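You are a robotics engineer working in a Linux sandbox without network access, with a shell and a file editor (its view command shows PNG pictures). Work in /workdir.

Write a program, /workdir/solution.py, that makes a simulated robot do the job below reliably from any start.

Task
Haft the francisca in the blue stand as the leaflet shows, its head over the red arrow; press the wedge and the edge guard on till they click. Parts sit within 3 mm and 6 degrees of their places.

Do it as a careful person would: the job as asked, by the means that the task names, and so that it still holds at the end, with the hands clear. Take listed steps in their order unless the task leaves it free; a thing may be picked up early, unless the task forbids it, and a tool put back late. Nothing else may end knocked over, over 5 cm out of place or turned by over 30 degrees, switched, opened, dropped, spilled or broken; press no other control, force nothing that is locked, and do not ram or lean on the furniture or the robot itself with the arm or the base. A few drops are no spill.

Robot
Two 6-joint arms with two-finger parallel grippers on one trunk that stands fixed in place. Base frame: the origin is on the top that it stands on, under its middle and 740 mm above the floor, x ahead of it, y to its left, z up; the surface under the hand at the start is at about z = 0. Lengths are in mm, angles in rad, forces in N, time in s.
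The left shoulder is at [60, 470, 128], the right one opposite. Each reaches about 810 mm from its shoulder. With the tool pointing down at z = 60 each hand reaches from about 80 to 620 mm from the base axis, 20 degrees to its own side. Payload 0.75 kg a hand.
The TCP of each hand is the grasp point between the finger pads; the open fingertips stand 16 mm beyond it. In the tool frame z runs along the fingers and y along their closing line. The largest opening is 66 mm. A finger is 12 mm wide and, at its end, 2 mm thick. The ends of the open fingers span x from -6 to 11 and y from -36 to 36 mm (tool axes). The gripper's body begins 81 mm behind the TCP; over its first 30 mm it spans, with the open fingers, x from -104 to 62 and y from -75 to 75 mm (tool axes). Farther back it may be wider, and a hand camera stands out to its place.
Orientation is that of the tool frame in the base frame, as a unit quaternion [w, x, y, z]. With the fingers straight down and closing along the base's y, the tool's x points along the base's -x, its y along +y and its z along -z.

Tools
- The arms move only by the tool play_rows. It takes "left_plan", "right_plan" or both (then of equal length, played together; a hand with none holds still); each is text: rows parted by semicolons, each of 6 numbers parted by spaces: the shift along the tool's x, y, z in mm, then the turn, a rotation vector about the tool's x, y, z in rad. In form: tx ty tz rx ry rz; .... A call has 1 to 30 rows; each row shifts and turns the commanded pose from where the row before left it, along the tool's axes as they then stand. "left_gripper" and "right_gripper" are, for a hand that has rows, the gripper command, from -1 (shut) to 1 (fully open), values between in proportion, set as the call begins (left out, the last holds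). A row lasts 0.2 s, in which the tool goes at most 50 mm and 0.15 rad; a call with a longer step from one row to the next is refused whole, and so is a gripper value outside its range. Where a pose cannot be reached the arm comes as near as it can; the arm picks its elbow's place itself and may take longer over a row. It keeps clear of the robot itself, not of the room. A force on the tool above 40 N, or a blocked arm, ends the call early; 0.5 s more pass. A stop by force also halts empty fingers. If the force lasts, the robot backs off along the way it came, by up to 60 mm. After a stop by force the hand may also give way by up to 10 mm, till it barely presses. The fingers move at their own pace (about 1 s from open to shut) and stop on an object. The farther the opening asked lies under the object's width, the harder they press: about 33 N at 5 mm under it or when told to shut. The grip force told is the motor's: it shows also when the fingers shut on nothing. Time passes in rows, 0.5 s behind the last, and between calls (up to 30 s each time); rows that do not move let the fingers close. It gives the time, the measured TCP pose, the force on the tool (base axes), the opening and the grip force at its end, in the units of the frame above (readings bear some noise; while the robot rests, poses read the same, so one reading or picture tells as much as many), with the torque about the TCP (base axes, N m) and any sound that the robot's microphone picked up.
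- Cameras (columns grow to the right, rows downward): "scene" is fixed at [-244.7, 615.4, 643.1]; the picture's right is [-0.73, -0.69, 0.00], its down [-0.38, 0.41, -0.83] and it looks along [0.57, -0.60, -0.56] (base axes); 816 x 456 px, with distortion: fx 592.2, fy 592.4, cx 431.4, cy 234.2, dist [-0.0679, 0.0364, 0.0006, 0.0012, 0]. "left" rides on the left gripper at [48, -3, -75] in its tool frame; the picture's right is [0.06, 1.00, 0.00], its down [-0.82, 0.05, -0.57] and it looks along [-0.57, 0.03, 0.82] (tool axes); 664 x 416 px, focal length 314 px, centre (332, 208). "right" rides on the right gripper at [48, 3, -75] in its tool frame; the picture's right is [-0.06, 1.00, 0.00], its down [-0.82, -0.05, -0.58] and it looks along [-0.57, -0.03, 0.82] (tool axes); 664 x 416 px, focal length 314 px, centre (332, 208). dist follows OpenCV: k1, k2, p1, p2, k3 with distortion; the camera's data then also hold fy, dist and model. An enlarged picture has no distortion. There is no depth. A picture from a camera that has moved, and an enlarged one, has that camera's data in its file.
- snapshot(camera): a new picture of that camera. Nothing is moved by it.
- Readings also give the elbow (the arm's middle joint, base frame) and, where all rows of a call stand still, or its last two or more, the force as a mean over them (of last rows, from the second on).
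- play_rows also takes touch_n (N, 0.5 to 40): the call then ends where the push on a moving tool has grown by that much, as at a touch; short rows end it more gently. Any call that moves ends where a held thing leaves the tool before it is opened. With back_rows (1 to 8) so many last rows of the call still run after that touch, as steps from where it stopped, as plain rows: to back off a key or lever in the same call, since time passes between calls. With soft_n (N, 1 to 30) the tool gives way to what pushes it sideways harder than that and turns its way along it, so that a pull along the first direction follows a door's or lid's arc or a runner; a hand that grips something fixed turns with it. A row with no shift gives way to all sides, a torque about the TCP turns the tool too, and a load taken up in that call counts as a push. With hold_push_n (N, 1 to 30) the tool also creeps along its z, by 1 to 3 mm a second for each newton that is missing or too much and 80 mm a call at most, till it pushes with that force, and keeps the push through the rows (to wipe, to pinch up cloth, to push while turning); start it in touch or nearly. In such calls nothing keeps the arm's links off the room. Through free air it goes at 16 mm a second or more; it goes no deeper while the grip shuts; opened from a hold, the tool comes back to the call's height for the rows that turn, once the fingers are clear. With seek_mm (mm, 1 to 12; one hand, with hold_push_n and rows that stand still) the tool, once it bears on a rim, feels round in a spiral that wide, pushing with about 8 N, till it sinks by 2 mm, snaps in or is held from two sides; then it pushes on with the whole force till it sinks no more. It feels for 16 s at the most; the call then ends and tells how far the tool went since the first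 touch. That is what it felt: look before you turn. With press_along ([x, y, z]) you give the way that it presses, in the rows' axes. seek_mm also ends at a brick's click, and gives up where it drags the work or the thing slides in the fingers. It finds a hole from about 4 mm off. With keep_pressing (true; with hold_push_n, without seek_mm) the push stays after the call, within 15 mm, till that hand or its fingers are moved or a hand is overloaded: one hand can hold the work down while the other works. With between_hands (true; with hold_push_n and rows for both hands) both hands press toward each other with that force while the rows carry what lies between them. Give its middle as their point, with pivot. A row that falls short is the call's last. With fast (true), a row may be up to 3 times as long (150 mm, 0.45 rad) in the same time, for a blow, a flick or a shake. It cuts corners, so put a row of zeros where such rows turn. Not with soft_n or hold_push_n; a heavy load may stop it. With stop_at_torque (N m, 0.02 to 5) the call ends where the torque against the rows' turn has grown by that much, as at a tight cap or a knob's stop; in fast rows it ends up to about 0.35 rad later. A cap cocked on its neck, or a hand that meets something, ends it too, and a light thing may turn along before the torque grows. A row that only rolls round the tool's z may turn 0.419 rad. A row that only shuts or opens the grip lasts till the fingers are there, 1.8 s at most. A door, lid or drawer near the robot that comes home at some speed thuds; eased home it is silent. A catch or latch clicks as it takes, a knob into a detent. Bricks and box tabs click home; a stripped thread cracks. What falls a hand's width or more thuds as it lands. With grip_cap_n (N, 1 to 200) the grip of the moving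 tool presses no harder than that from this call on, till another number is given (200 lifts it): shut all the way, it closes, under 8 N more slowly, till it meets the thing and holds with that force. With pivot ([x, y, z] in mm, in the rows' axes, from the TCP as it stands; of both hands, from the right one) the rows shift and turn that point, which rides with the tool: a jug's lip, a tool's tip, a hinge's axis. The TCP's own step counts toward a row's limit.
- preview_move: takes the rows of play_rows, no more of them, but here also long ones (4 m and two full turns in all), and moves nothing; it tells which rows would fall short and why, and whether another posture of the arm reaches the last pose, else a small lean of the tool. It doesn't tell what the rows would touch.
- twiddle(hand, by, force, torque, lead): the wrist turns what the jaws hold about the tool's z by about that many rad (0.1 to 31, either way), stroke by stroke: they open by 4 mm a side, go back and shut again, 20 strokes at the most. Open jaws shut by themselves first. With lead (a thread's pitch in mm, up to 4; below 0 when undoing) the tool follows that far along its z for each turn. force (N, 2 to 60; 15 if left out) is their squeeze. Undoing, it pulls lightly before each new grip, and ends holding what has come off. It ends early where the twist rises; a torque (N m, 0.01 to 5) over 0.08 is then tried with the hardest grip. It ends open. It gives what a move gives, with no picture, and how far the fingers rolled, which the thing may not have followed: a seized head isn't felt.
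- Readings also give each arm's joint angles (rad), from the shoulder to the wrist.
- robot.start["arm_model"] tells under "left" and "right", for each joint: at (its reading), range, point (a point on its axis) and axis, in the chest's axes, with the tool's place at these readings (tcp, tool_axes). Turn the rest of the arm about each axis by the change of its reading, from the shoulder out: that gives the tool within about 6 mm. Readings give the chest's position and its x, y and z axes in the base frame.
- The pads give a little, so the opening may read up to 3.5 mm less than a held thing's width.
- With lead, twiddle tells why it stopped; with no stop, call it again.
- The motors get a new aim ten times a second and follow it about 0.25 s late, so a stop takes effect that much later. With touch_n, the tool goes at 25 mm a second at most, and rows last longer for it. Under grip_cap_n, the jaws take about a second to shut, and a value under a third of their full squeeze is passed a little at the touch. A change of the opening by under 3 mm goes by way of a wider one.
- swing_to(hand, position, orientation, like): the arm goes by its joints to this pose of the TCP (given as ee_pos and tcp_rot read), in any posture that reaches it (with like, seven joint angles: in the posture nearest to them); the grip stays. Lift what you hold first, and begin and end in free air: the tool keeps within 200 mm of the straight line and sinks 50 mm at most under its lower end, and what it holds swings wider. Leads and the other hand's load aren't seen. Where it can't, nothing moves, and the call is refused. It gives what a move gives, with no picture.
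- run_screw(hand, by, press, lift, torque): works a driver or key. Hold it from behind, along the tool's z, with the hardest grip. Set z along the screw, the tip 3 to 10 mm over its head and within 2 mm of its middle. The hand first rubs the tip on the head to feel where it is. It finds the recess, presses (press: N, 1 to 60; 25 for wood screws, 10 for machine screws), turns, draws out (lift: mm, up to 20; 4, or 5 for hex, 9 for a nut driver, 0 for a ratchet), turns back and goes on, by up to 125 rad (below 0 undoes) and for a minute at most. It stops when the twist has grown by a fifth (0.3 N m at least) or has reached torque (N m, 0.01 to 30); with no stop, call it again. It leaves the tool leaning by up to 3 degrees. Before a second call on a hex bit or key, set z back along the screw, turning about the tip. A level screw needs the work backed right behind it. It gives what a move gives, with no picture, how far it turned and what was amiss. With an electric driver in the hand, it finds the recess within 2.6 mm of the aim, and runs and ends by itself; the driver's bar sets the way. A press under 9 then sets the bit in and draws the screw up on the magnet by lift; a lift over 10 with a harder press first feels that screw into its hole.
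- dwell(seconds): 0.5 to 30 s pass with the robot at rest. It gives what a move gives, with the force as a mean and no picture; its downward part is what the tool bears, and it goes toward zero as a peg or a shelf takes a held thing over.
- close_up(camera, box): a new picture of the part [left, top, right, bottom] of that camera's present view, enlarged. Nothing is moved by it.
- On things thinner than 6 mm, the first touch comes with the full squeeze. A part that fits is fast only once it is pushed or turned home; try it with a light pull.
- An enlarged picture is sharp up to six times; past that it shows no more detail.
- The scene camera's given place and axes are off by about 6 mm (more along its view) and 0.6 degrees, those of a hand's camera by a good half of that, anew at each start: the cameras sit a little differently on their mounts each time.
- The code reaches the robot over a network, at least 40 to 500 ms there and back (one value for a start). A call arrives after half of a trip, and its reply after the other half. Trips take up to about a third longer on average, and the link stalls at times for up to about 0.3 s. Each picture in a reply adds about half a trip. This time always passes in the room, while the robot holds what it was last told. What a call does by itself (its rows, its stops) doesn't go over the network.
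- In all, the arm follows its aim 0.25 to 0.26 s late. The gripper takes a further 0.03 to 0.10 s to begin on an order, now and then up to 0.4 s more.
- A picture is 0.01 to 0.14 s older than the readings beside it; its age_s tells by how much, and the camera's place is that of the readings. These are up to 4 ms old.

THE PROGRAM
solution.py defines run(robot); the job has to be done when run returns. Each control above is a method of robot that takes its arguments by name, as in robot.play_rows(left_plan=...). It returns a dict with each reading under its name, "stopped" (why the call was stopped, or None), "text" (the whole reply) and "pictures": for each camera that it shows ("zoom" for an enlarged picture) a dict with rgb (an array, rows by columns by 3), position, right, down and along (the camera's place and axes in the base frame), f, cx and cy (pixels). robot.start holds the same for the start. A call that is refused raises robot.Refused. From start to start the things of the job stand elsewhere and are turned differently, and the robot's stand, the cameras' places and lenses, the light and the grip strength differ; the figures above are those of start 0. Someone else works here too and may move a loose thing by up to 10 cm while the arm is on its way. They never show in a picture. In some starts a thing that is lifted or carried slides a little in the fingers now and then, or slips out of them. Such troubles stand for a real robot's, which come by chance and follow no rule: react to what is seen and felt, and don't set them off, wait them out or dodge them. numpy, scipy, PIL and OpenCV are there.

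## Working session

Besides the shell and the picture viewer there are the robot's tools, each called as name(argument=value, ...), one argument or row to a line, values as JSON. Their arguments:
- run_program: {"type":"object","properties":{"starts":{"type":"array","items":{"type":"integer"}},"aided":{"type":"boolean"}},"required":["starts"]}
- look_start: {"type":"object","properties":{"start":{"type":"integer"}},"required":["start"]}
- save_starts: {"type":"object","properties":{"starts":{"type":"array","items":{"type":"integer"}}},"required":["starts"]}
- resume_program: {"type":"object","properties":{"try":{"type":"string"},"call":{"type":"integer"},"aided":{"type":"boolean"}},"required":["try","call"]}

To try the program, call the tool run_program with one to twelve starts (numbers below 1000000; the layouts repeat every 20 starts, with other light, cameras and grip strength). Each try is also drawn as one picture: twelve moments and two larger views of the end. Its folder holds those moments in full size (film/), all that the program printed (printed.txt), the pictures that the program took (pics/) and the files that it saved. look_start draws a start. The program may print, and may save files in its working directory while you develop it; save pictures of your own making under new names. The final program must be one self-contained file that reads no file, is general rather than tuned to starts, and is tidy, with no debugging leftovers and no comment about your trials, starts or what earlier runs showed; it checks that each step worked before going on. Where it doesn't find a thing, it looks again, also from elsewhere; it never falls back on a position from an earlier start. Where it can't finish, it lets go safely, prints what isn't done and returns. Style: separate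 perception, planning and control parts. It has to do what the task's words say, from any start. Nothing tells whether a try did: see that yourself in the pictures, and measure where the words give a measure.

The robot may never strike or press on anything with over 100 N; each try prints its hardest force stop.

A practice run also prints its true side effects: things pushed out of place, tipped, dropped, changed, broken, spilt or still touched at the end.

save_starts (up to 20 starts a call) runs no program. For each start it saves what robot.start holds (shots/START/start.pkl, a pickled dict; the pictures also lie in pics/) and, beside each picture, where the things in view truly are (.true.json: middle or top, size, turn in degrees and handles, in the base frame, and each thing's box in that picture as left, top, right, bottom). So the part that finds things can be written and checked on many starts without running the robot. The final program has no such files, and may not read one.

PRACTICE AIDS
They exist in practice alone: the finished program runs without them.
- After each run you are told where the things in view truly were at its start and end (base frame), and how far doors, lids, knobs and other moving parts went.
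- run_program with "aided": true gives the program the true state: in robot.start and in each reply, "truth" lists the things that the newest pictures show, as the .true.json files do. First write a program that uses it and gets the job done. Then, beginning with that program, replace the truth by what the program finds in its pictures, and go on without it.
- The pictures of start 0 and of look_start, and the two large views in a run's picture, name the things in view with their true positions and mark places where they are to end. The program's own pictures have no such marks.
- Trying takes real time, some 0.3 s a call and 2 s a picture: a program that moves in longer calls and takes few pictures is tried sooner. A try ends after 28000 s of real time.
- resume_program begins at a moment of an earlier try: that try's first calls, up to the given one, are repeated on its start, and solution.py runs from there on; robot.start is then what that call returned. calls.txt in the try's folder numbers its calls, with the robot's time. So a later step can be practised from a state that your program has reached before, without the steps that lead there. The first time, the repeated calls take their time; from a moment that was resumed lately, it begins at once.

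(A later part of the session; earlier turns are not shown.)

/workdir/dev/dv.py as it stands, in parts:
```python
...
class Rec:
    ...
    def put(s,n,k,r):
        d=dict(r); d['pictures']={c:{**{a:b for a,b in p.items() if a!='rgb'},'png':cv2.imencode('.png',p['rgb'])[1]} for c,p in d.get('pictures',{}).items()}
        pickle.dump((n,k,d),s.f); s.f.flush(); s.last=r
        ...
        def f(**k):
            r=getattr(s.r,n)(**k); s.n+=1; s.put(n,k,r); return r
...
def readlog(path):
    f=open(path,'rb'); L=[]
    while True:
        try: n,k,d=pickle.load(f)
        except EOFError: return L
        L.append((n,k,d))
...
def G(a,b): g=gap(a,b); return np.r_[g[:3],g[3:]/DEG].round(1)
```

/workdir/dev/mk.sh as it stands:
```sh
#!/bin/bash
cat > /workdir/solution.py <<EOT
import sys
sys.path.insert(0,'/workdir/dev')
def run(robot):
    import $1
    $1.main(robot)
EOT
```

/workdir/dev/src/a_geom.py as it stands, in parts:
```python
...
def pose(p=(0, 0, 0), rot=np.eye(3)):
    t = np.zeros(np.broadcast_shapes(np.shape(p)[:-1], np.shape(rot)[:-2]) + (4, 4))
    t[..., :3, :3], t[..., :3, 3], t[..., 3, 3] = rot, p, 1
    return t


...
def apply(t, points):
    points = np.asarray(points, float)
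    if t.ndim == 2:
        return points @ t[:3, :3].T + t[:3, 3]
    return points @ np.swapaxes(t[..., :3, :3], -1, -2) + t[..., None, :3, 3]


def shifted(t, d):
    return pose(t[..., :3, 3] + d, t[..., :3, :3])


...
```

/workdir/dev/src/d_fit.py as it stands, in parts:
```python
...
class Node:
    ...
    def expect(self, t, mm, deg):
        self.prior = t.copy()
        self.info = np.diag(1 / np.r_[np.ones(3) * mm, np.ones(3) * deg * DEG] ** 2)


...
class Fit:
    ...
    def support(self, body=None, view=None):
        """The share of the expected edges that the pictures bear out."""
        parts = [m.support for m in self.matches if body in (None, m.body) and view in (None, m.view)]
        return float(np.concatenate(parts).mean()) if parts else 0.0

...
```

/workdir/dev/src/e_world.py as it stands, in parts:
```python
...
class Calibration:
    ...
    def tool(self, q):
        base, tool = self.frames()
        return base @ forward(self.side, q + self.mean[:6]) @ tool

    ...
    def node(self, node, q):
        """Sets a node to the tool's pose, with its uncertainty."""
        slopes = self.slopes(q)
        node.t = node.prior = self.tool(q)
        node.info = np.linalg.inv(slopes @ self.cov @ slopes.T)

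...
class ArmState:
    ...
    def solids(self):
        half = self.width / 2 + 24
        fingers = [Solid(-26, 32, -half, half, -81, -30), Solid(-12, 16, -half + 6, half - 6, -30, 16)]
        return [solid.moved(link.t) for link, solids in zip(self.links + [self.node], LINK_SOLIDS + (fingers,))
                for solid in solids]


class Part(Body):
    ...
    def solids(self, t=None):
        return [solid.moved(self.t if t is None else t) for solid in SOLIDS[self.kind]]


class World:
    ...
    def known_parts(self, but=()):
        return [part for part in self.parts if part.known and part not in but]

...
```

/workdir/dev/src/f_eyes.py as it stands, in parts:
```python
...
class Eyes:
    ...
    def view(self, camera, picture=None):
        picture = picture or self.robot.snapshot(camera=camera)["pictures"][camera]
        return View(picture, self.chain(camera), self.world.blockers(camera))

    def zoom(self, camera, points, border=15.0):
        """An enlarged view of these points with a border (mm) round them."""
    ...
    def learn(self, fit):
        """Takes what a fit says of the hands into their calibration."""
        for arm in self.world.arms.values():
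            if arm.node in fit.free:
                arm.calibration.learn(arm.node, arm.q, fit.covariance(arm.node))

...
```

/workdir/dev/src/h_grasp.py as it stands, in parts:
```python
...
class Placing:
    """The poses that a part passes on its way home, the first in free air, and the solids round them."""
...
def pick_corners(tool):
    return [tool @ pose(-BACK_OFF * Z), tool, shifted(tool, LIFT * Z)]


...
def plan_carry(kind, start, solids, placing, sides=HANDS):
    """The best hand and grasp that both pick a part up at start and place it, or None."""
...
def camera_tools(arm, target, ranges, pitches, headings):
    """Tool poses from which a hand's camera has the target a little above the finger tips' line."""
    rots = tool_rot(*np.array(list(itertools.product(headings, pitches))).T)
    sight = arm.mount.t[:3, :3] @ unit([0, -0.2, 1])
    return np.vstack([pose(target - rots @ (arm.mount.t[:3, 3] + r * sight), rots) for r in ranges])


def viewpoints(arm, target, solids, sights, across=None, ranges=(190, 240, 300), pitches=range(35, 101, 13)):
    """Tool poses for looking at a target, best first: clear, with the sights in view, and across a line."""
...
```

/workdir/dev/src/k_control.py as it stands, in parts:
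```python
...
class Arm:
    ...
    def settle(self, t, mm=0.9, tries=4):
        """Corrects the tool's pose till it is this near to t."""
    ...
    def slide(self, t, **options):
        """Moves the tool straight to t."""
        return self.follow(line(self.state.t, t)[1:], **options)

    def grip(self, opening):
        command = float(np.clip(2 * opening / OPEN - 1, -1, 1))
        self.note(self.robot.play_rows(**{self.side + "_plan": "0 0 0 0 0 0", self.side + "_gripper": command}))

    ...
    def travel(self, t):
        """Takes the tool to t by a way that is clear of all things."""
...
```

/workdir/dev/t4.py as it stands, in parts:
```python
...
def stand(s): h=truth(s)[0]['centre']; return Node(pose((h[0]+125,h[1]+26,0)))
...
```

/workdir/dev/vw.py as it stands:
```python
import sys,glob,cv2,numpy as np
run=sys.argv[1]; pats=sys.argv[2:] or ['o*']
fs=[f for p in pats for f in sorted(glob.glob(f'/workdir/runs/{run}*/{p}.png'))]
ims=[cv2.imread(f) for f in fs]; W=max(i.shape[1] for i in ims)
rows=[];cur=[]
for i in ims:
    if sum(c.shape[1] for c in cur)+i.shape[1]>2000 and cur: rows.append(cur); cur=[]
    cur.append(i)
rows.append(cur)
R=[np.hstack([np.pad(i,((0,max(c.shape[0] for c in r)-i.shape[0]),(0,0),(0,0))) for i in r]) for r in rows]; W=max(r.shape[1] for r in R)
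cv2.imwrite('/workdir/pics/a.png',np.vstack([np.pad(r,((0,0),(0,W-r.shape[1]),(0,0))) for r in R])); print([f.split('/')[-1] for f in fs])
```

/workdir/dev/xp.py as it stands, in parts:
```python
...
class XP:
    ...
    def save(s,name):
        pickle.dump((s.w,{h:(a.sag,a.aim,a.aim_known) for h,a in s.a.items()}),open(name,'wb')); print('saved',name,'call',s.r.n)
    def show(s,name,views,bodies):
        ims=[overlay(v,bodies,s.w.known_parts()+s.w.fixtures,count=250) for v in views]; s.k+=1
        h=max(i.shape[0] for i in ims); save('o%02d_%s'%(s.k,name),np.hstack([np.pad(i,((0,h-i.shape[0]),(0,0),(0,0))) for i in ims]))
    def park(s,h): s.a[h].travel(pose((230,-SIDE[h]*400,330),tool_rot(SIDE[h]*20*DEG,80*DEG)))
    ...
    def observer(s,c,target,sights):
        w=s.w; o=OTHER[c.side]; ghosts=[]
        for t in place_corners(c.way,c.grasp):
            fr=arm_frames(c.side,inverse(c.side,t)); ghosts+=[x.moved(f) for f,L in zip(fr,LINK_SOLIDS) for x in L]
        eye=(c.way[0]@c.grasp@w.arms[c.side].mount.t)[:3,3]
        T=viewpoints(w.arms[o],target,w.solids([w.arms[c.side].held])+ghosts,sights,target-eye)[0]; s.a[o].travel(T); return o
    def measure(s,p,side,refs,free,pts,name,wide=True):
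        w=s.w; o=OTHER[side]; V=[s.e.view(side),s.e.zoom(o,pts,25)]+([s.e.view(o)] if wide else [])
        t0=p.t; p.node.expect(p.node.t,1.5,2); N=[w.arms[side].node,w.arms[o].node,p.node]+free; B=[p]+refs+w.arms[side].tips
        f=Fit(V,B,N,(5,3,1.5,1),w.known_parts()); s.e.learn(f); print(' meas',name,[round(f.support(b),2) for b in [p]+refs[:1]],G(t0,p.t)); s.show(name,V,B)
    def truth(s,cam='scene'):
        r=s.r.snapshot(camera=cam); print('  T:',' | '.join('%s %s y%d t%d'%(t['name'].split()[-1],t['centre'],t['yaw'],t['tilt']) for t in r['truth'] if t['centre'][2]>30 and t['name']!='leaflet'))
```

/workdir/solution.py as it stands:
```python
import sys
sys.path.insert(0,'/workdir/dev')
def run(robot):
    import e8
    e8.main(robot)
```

View /workdir/pics/a.png

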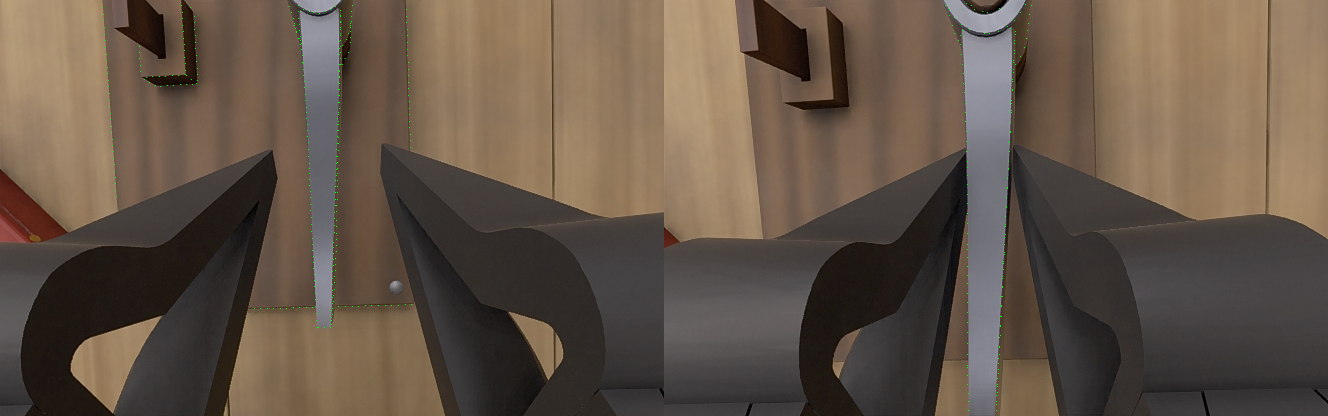

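View /workdir/runs/011_start17/film.png

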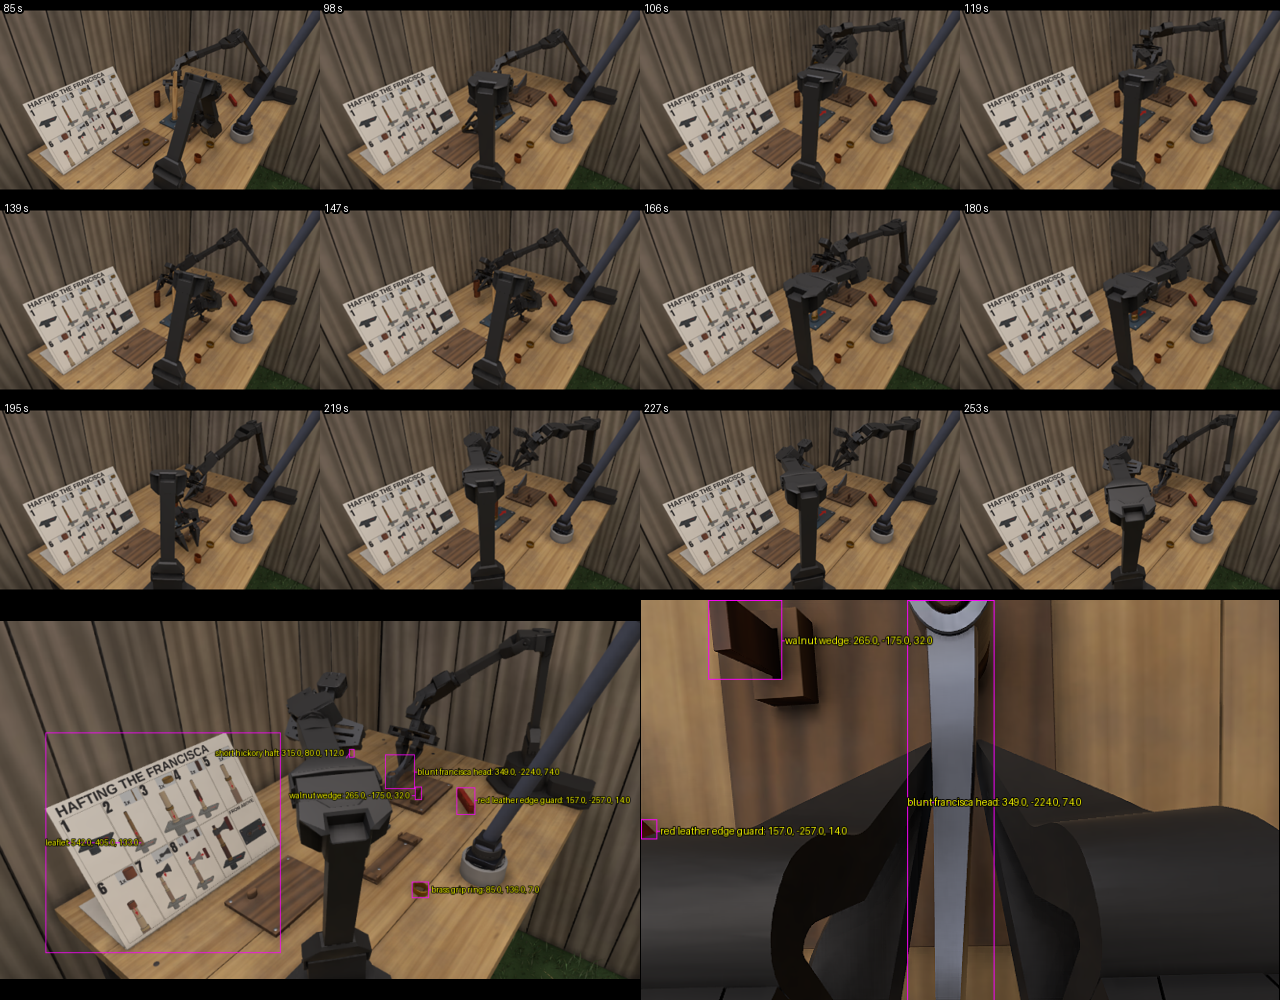

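```bash
cd /workdir/dev; cat > e9.py <<'EOF'
from xp import *
def head_truth(r):
    return [(t['centre'],t['yaw'],t['tilt'],t['foot_top_z']) for t in r['truth'] if 'head' in t['name']]
def main(robot):
    x=XP(robot,'/workdir/runs/011_start17/s_collar_b.pkl'); w=x.w; p=w.head
    H=w.haft.t; S=w.solids([p])
    c=plan_carry(p.kind,p.t,S,Placing([H@pose((0,0,322)),H@pose((0,0,263.5))],S)); print(c.grasp)
    eye=apply(p.t,(0,0,30))
    T=viewpoints(w.arms['left'],eye,w.solids(),[eye],Y,ranges=(190,240,300,360),pitches=range(15,60,10))[0]; x.a['left'].travel(T)
    a=x.a['right']; st=a.state
    a.travel(camera_tools(st,eye+[0,-30,0],(130,),[60*DEG],[90*DEG])[0]); a.grip(66)
    for pt in (60,):
        T=camera_tools(st,eye,(150,),[pt*DEG],[-90*DEG])
    v=x.e.zoom('right',[eye],30); x.show('eye',[v],[p])
    a.travel(pick_corners(p.t@c.grasp)[0]); a.grip(c.opening); v=x.e.view(c.side)
    p.put(p.t,mm=3,deg=6); f=Fit([v],w.fixtures+[p],[st.node,p.node],(5,3,1.5),w.known_parts()); x.e.learn(f)
    x.save('s_pre.pkl')
    T=p.t@c.grasp; a.slide(T@pose(-10*Z),speed=15); a.slide(T,speed=10); a.settle(T); a.grip(0); T=st.t.copy()
    x.save('s_held.pkl')
    for dz in (4,8,12,16,20,25,30):
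        stop=a.slide(shifted(T,dz*Z),free=False,speed=5); v=x.e.zoom('left',[eye,apply(p.t,(110,0,40))],20); r=x.r.last
        print(dz,(st.t[:3,3]-T[:3,3]).round(1),G(T,st.t)[3:],st.force,st.width,head_truth(r),stop); x.show('lift',[v],[p])
        if stop: break
EOF
./mk.sh e9
```

```text
(no output)
```

resume_program(
  try="011_start17",
  call=167,
  aided=true,
)

```text
start 17: the program crashed; ended at 227 s after 0 calls; force stops 0; side effects: none; picture: runs/012_start17/film.png
truly, at the start (base frame, mm): short hickory haft middle [195.0, 54.0, 25.0], turned 0.0 degrees; brass grip ring middle [85.0, 136.0, 7.0], turned 163.0 degrees; leather grip middle [471.0, 25.0, 45.0], turned -91.0 degrees; brass grip ring middle [310.0, 297.0, 17.0], turned -62.0 degrees; copper collar middle [83.0, 245.0, 14.0], turned -19.0 degrees; blunt francisca head middle [350.0, -224.0, 73.0], turned 91.0 degrees; walnut wedge middle [265.0, -175.0, 32.0], turned -90.0 degrees; red leather edge guard middle [157.0, -257.0, 14.0], turned 134.0 degrees; leaflet middle [542.0, 405.0, 133.0], turned -91.0 degrees
truly, at the end (base frame, mm): short hickory haft middle [315.0, 80.0, 112.0], turned 90.0 degrees; brass grip ring middle [85.0, 136.0, 7.0], turned 163.0 degrees; leather grip middle [315.0, 81.0, 83.0], turned -90.0 degrees; copper collar middle [315.0, 80.0, 205.0], turned 88.0 degrees; blunt francisca head middle [350.0, -224.0, 73.0], turned 91.0 degrees; walnut wedge middle [265.0, -175.0, 32.0], turned -90.0 degrees; red leather edge guard middle [157.0, -257.0, 14.0], turned 134.0 degrees; leaflet middle [542.0, 405.0, 133.0], turned -91.0 degrees
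[[-0.84  0.   -0.54 51.29]
 [ 0.    1.    0.    0.  ]
 [ 0.54  0.   -0.84 32.8 ]
 [ 0.    0.    0.    1.  ]]
Traceback (most recent call last):
  File "solution.py", line 5, in run
    e9.main(robot)
    ~~~~~~~^^^^^^^
  File "/workdir/dev/e9.py", line 9, in main
    T=viewpoints(w.arms['left'],eye,w.solids(),[eye],Y,ranges=(190,240,300,360),pitches=range(15,60,10))[0]; x.a['left'].travel(T)
                                                                                                             ~~~~~~~~~~~~~~~~~~^^^
  File "/workdir/dev/src/k_control.py", line 91, in travel
    raise Trouble("the %s arm finds no clear way" % self.side)
lib.Trouble: the left arm finds no clear way
```

```bash
cd /workdir/dev; python3 - <<'EOF'
s=open('e9.py').read()
s=s.replace("    T=viewpoints(w.arms['left'],eye,w.solids(),[eye],Y,ranges=(190,240,300,360),pitches=range(15,60,10))[0]; x.a['left'].travel(T)\n","    x.park('right')\n    T=viewpoints(w.arms['left'],eye,w.solids(),[eye],Y,ranges=(190,240,300,360),pitches=range(15,60,10))[0]; x.a['left'].travel(T); print(T[:3,3],T[:3,2])\n")
open('e9.py','w').write(s)
EOF
```

```text
(no output)
```

resume_program(
  try="011_start17",
  call=167,
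  aided=true,
)

```text
start 17: the program ran to its end; ended at 269 s after 30 calls; force stops 0; side effects: fr head is still touched; picture: runs/013_start17/film.png
truly, at the start (base frame, mm): short hickory haft middle [195.0, 54.0, 25.0], turned 0.0 degrees; brass grip ring middle [85.0, 136.0, 7.0], turned 163.0 degrees; leather grip middle [471.0, 25.0, 45.0], turned -91.0 degrees; brass grip ring middle [310.0, 297.0, 17.0], turned -62.0 degrees; copper collar middle [83.0, 245.0, 14.0], turned -19.0 degrees; blunt francisca head middle [350.0, -224.0, 73.0], turned 91.0 degrees; walnut wedge middle [265.0, -175.0, 32.0], turned -90.0 degrees; red leather edge guard middle [157.0, -257.0, 14.0], turned 134.0 degrees; leaflet middle [542.0, 405.0, 133.0], turned -91.0 degrees
truly, at the end (base frame, mm): short hickory haft middle [315.0, 80.0, 112.0], turned 90.0 degrees; brass grip ring middle [85.0, 136.0, 7.0], turned 163.0 degrees; leather grip middle [315.0, 81.0, 83.0], turned -90.0 degrees; brass grip ring middle [315.0, 80.0, 31.0], turned -91.0 degrees; copper collar middle [315.0, 80.0, 205.0], turned 88.0 degrees; blunt francisca head middle [351.0, -224.0, 98.0], turned 146.0 degrees; walnut wedge middle [265.0, -175.0, 32.0], turned -90.0 degrees; red leather edge guard middle [157.0, -257.0, 14.0], turned 134.0 degrees
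[[-0.84  0.   -0.54 51.29]
 [ 0.    1.    0.    0.  ]
 [ 0.54  0.   -0.84 32.8 ]
 [ 0.    0.    0.    1.  ]]
[ 272.06 -134.27  114.1 ] [ 0.61 -0.35 -0.71]
saved s_pre.pkl call 9
saved s_held.pkl call 16
4 [-0.2 -0.5  1.1] [ 0.1 -0.5  0.1] [ 0.4  1.7 -8.2] 14.4 [([351.0, -224.0, 74.0], 133.0, 91, [32.0, 116.0])] None
8 [-0.  -0.3  3. ] [ 0.3 -0.6  0.3] [  1.6   1.2 -11.7] 14.4 [([350.0, -224.0, 76.0], 139.0, 91, [34.0, 118.0])] None
12 [-0.3 -0.3  6.6] [ 0.4 -0.6  0.2] [  1.2   1.7 -12.7] 14.4 [([350.0, -224.0, 80.0], 125.0, 91, [38.0, 122.0])] None
16 [-0.4 -0.5  9.8] [ 0.4 -0.4  0.2] [  1.2   1.9 -12.4] 14.4 [([350.0, -224.0, 83.0], 128.0, 91, [41.0, 125.0])] None
20 [ 0.1 -0.8 13.6] [ 0.5 -0.6 -0.1] [  1.5   2.1 -12.5] 14.4 [([351.0, -224.0, 87.0], 127.0, 91, [45.0, 129.0])] None
25 [ 0.1 -0.6 19.3] [ 0.3 -0.6 -0.2] [  1.4   1.8 -12.3] 14.4 [([351.0, -224.0, 93.0], 123.0, 90, [51.0, 134.0])] None
30 [ 0.1 -0.3 24.5] [ 0.7 -0.7 -0.1] [  1.2   2.2 -10.6] 14.4 [([351.0, -224.0, 98.0], 147.0, 90, [56.0, 139.0])] None
```

```bash
cd /workdir/dev; python3 vw.py 013 'o01*' 'o02*' 'o08*'
```

```text
['o01_eye.png', 'o02_lift.png', 'o08_lift.png']
```

View /workdir/pics/a.png

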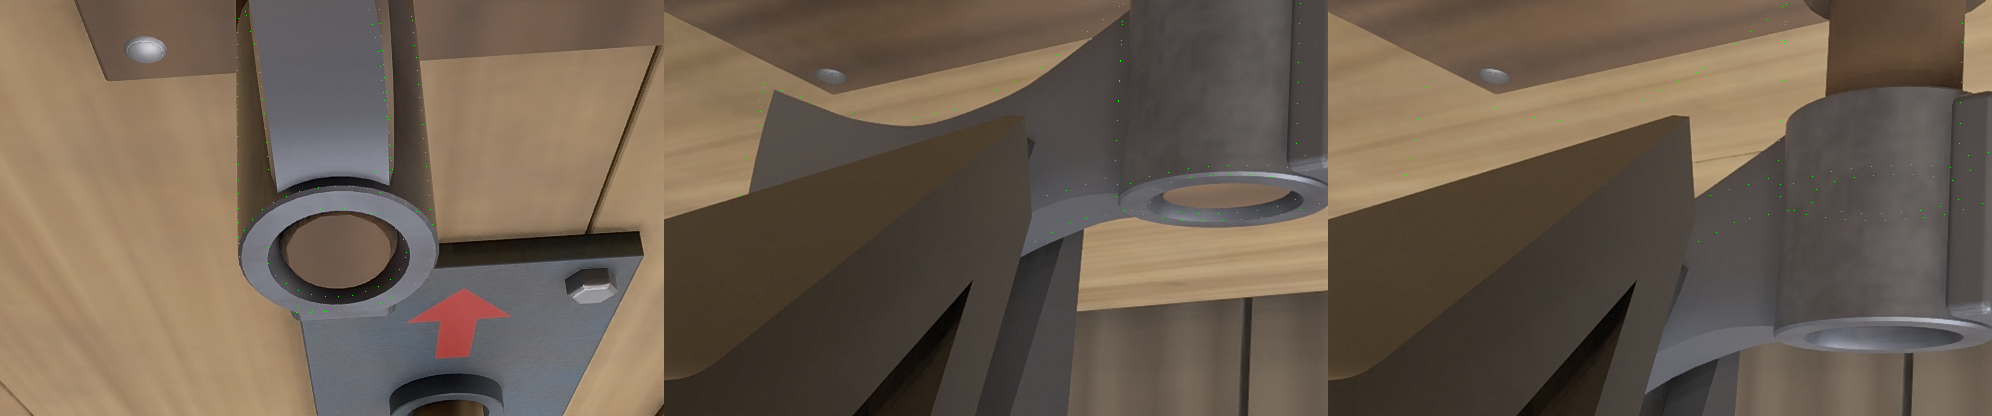

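```bash
cd /workdir/dev; cat > e10.py <<'EOF'
from xp import *
def main(robot):
    x=XP(robot,'/workdir/runs/013_start17/s_held.pkl'); w=x.w; p=w.head
    H=w.haft.t; S=w.solids([p]); z=263.5; lo=0
    c=plan_carry(p.kind,p.t,S,Placing([H@pose((0,0,322)),H@pose((0,0,263.5))],S))
    a=x.a['right']; st=a.state; T=st.t.copy(); p.put(p.t,[st.node],2,4); st.held=p
    stop=a.slide(shifted(T,60*Z),free=False,speed=5,touch_n=25); print((st.t[:3,3]-T[:3,3]).round(1),G(T,st.t)[3:],st.force,st.width,stop)
    v=x.e.view(c.side); t0=p.t; f=Fit([v],[p],[p.node],(5,3,1.5)); print(' held',round(f.support(p),2),G(t0,p.t),st.width); x.show('held',[v],[p])
    tip=apply(H,(0,0,312)); sh=apply(H,(0,0,235))
    x.park('left'); x.observer(c,tip,[tip,sh]); at=lambda z,off=np.zeros(3): w.haft.t@pose(np.array([0,0,z])+off); tool=lambda t: t@inv(p.node.t)
    rel=lambda: G(at(0),p.t)
    a.travel(tool(at(345+lo))); a.slide(tool(at(322+lo)),speed=15); a.settle(tool(at(322+lo)))
    for i in range(2):
        w.haft.node.expect(w.haft.node.t,1,.5); x.measure(p,c.side,[w.haft]+w.fixtures,[w.haft.node],[tip,tip+50*Z],p.kind,i==0); print(' hover',rel(),'haft',G(w.stand.t@pose((0,0,-44),rot_z(-np.pi/2)),w.haft.t)); a.settle(tool(at(322+lo)))
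    x.save('s_head_a.pkl')
    for zz in (310,300,290,280,270,262,257): stop=a.slide(tool(at(zz)),speed=5,free=False); print(' ',zz,rel(),st.force,stop)
    x.truth(); a.slide(st.t,free=False); a.grip(30); x.truth(); st.held=None; p.put(at(z),w.haft.chain); a.slide(st.t@pose(-60*Z)); x.save('s_head_b.pkl')
    v=x.e.zoom('left',[tip,tip-50*Z],25); x.show('done',[v,x.e.view('right')],[p,w.haft,w.collar])
EOF
./mk.sh e10
```

```text
(no output)
```

resume_program(
  try="013_start17",
  call=183,
  aided=true,
)

```text
start 17: the program ran to its end; ended at 302 s after 35 calls; force stops 0; side effects: none; picture: runs/014_start17/film.png
truly, at the start (base frame, mm): short hickory haft middle [195.0, 54.0, 25.0], turned 0.0 degrees; brass grip ring middle [85.0, 136.0, 7.0], turned 163.0 degrees; leather grip middle [471.0, 25.0, 45.0], turned -91.0 degrees; brass grip ring middle [310.0, 297.0, 17.0], turned -62.0 degrees; copper collar middle [83.0, 245.0, 14.0], turned -19.0 degrees; blunt francisca head middle [350.0, -224.0, 73.0], turned 91.0 degrees; walnut wedge middle [265.0, -175.0, 32.0], turned -90.0 degrees; red leather edge guard middle [157.0, -257.0, 14.0], turned 134.0 degrees; leaflet middle [542.0, 405.0, 133.0], turned -91.0 degrees
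truly, at the end (base frame, mm): short hickory haft middle [315.0, 78.0, 112.0], turned 90.0 degrees; brass grip ring middle [85.0, 136.0, 7.0], turned 163.0 degrees; copper collar middle [315.0, 76.0, 205.0], turned 88.0 degrees; blunt francisca head middle [315.0, 26.0, 257.0], turned 85.0 degrees; walnut wedge middle [265.0, -175.0, 32.0], turned -90.0 degrees; red leather edge guard middle [157.0, -257.0, 14.0], turned 134.0 degrees; leaflet middle [542.0, 405.0, 133.0], turned -91.0 degrees
[-1.  -1.2 54.7] [ 0.7 -0.8 -0. ] [  0.8   0.  -11. ] 14.8 None
 held 0.68 [-0.7  0.5  0.5  0.1  0.4 -0. ] 14.8
 meas head [0.56, 0.47] [-2.   0.2  2.2  0.2  2.6  0.2]
 hover [ -1.5  -0.1 324.1   0.2   2.6  -0.1] haft [-0.8 -0.5  1.2 -0.  -0.   0.1]
 meas head [0.61, 0.38] [-0.6  0.1 -0.5 -0.1 -0.2 -0.1]
 hover [  1.9   0.1 327.7   0.4   0.2  -0.5] haft [-0.8 -0.5  1.4 -0.1 -0.1  0.6]
saved s_head_a.pkl call 21
  310 [ -0.1  -0.4 306.1  -0.2  -0.3  -0.1] [12.5 19.   5.4] None
  300 [  0.6  -0.  296.8  -0.   -0.2  -0.1] [12.1 19.4  6.1] None
  290 [  0.5   0.4 286.6   0.   -0.3  -0.1] [12.3 19.1  3.5] None
  280 [ -0.    1.  275.5   0.1  -0.4   0. ] [11.4 17.5  3. ] None
  270 [  0.7  -0.7 265.6  -0.1  -0.3   0.2] [10.7 17.9  1.7] None
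  262 [  0.4  -0.6 263.7   0.2   0.3   0. ] [10.1 16.2  3.2] None
  257 [ -0.9   0.3 263.8   0.5   1.1  -0.2] [5.5 7.5 8.2] None
  T: haft [315.0, 81.0, 112.0] y90 t0 | collar [315.0, 81.0, 205.0] y88 t0 | head [316.0, 32.0, 258.0] y76 t92 | wedge [265.0, -175.0, 32.0] y-90 t1
  T: haft [315.0, 78.0, 112.0] y90 t1 | collar [315.0, 76.0, 205.0] y88 t1 | head [315.0, 26.0, 257.0] y85 t93 | wedge [265.0, -175.0, 32.0] y-90 t1
saved s_head_b.pkl call 33
```

```bash
cd /workdir/dev; python3 vw.py 014 'o02*' 'o03*' 'o04*'; python3 - <<'EOF'
from dv import *
L=readlog('../runs/014_start17/log.pkl')
for i,(n,k,d) in enumerate(L):
    if n=='play_rows' and 'right_plan' in k: print(i,n,len(k['right_plan'].split(';')),d['right_ee_pos'],d['right_force'],d['right_joint angles'],d['right_gripper_width'],d['stopped'])
EOF
```

```text
['o02_head.png', 'o03_head.png', 'o04_done.png']
1 play_rows 13 [351.2, -226.4, 125.7] [0.8, 0.0, -11.0] [0.431, -0.023, 0.0, 2.066, 0.667, 0.941, 1.709] 14.8 None
5 play_rows 16 [312.1, 31.1, 326.9] [-10.3, -14.8, -15.5] [0.993, 0.531, 0.0, 0.562, 0.319, 1.566, 2.695] 14.8 None
6 play_rows 1 [314.1, 31.6, 307.9] [10.6, 18.5, 7.1] [0.99, 0.468, 0.0, 0.74, 0.323, 1.447, 2.663] 14.8 None
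7 play_rows 1 [313.0, 30.7, 309.2] [9.6, 17.1, 1.9] [0.99, 0.454, 0.0, 0.764, 0.328, 1.431, 2.656] 14.8 None
8 play_rows 1 [312.7, 29.2, 317.9] [1.6, 3.6, -9.7] [0.99, 0.449, 0.0, 0.745, 0.325, 1.44, 2.658] 14.8 None
12 play_rows 1 [314.7, 26.1, 323.2] [-9.0, -14.8, -16.4] [0.993, 0.496, 0.0, 0.632, 0.295, 1.534, 2.686] 14.8 None
13 play_rows 1 [313.0, 29.0, 320.9] [-10.0, -16.0, -16.6] [0.995, 0.513, 0.0, 0.606, 0.3, 1.55, 2.686] 14.8 None
14 play_rows 1 [313.5, 30.6, 311.1] [14.0, 21.0, 6.2] [0.997, 0.513, 0.0, 0.637, 0.302, 1.532, 2.681] 14.8 None
15 play_rows 1 [312.7, 27.4, 324.0] [-5.4, -9.5, -13.4] [0.997, 0.508, 0.0, 0.606, 0.297, 1.552, 2.684] 14.8 None
18 play_rows 1 [311.8, 29.8, 318.7] [2.2, 4.3, 1.0] [0.997, 0.513, 0.0, 0.616, 0.307, 1.545, 2.679] 14.8 None
19 play_rows 1 [312.6, 29.9, 319.2] [-9.6, -14.2, -16.2] [0.997, 0.52, 0.0, 0.602, 0.304, 1.552, 2.679] 14.8 None
20 play_rows 1 [312.5, 29.4, 319.4] [5.6, 9.8, 0.6] [0.997, 0.52, 0.0, 0.599, 0.304, 1.557, 2.679] 14.8 None
21 play_rows 1 [313.1, 30.4, 318.1] [10.6, 16.7, 5.9] [0.997, 0.52, 0.0, 0.604, 0.304, 1.55, 2.679] 14.8 None
22 play_rows 3 [313.0, 30.3, 302.8] [12.5, 19.0, 5.4] [0.997, 0.483, 0.0, 0.721, 0.304, 1.478, 2.66] 14.8 None
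23 play_rows 2 [313.3, 29.8, 293.5] [12.1, 19.4, 6.1] [0.997, 0.463, 0.0, 0.789, 0.304, 1.433, 2.644] 14.8 None
24 play_rows 2 [313.8, 30.2, 283.3] [12.3, 19.1, 3.5] [0.997, 0.449, 0.0, 0.846, 0.304, 1.393, 2.632] 14.8 None
25 play_rows 2 [314.5, 31.0, 272.4] [11.4, 17.5, 3.0] [0.997, 0.44, 0.0, 0.897, 0.304, 1.351, 2.62] 14.8 None
26 play_rows 2 [313.1, 30.3, 262.3] [10.7, 17.9, 1.7] [0.997, 0.424, 0.0, 0.956, 0.311, 1.309, 2.606] 14.8 None
27 play_rows 2 [313.0, 30.3, 259.9] [10.1, 16.2, 3.2] [0.997, 0.412, 0.0, 0.988, 0.314, 1.281, 2.599] 14.8 None
28 play_rows 3 [313.5, 31.2, 259.4] [5.5, 7.5, 8.2] [0.997, 0.405, 0.0, 1.007, 0.316, 1.255, 2.595] 14.8 None
30 play_rows 1 [313.7, 31.4, 259.5] [8.3, 12.3, 3.9] [0.997, 0.401, 0.0, 1.014, 0.319, 1.248, 2.592] 14.8 None
31 play_rows 1 [313.8, 31.3, 259.8] [3.6, 3.9, -1.1] [0.997, 0.4, 0.0, 1.014, 0.319, 1.246, 2.592] 29.4 None
33 play_rows 2 [310.9, -0.7, 320.6] [-0.6, 0.3, -4.6] [0.962, 0.316, 0.0, 0.944, 0.326, 1.379, 2.599] 29.4 None
```

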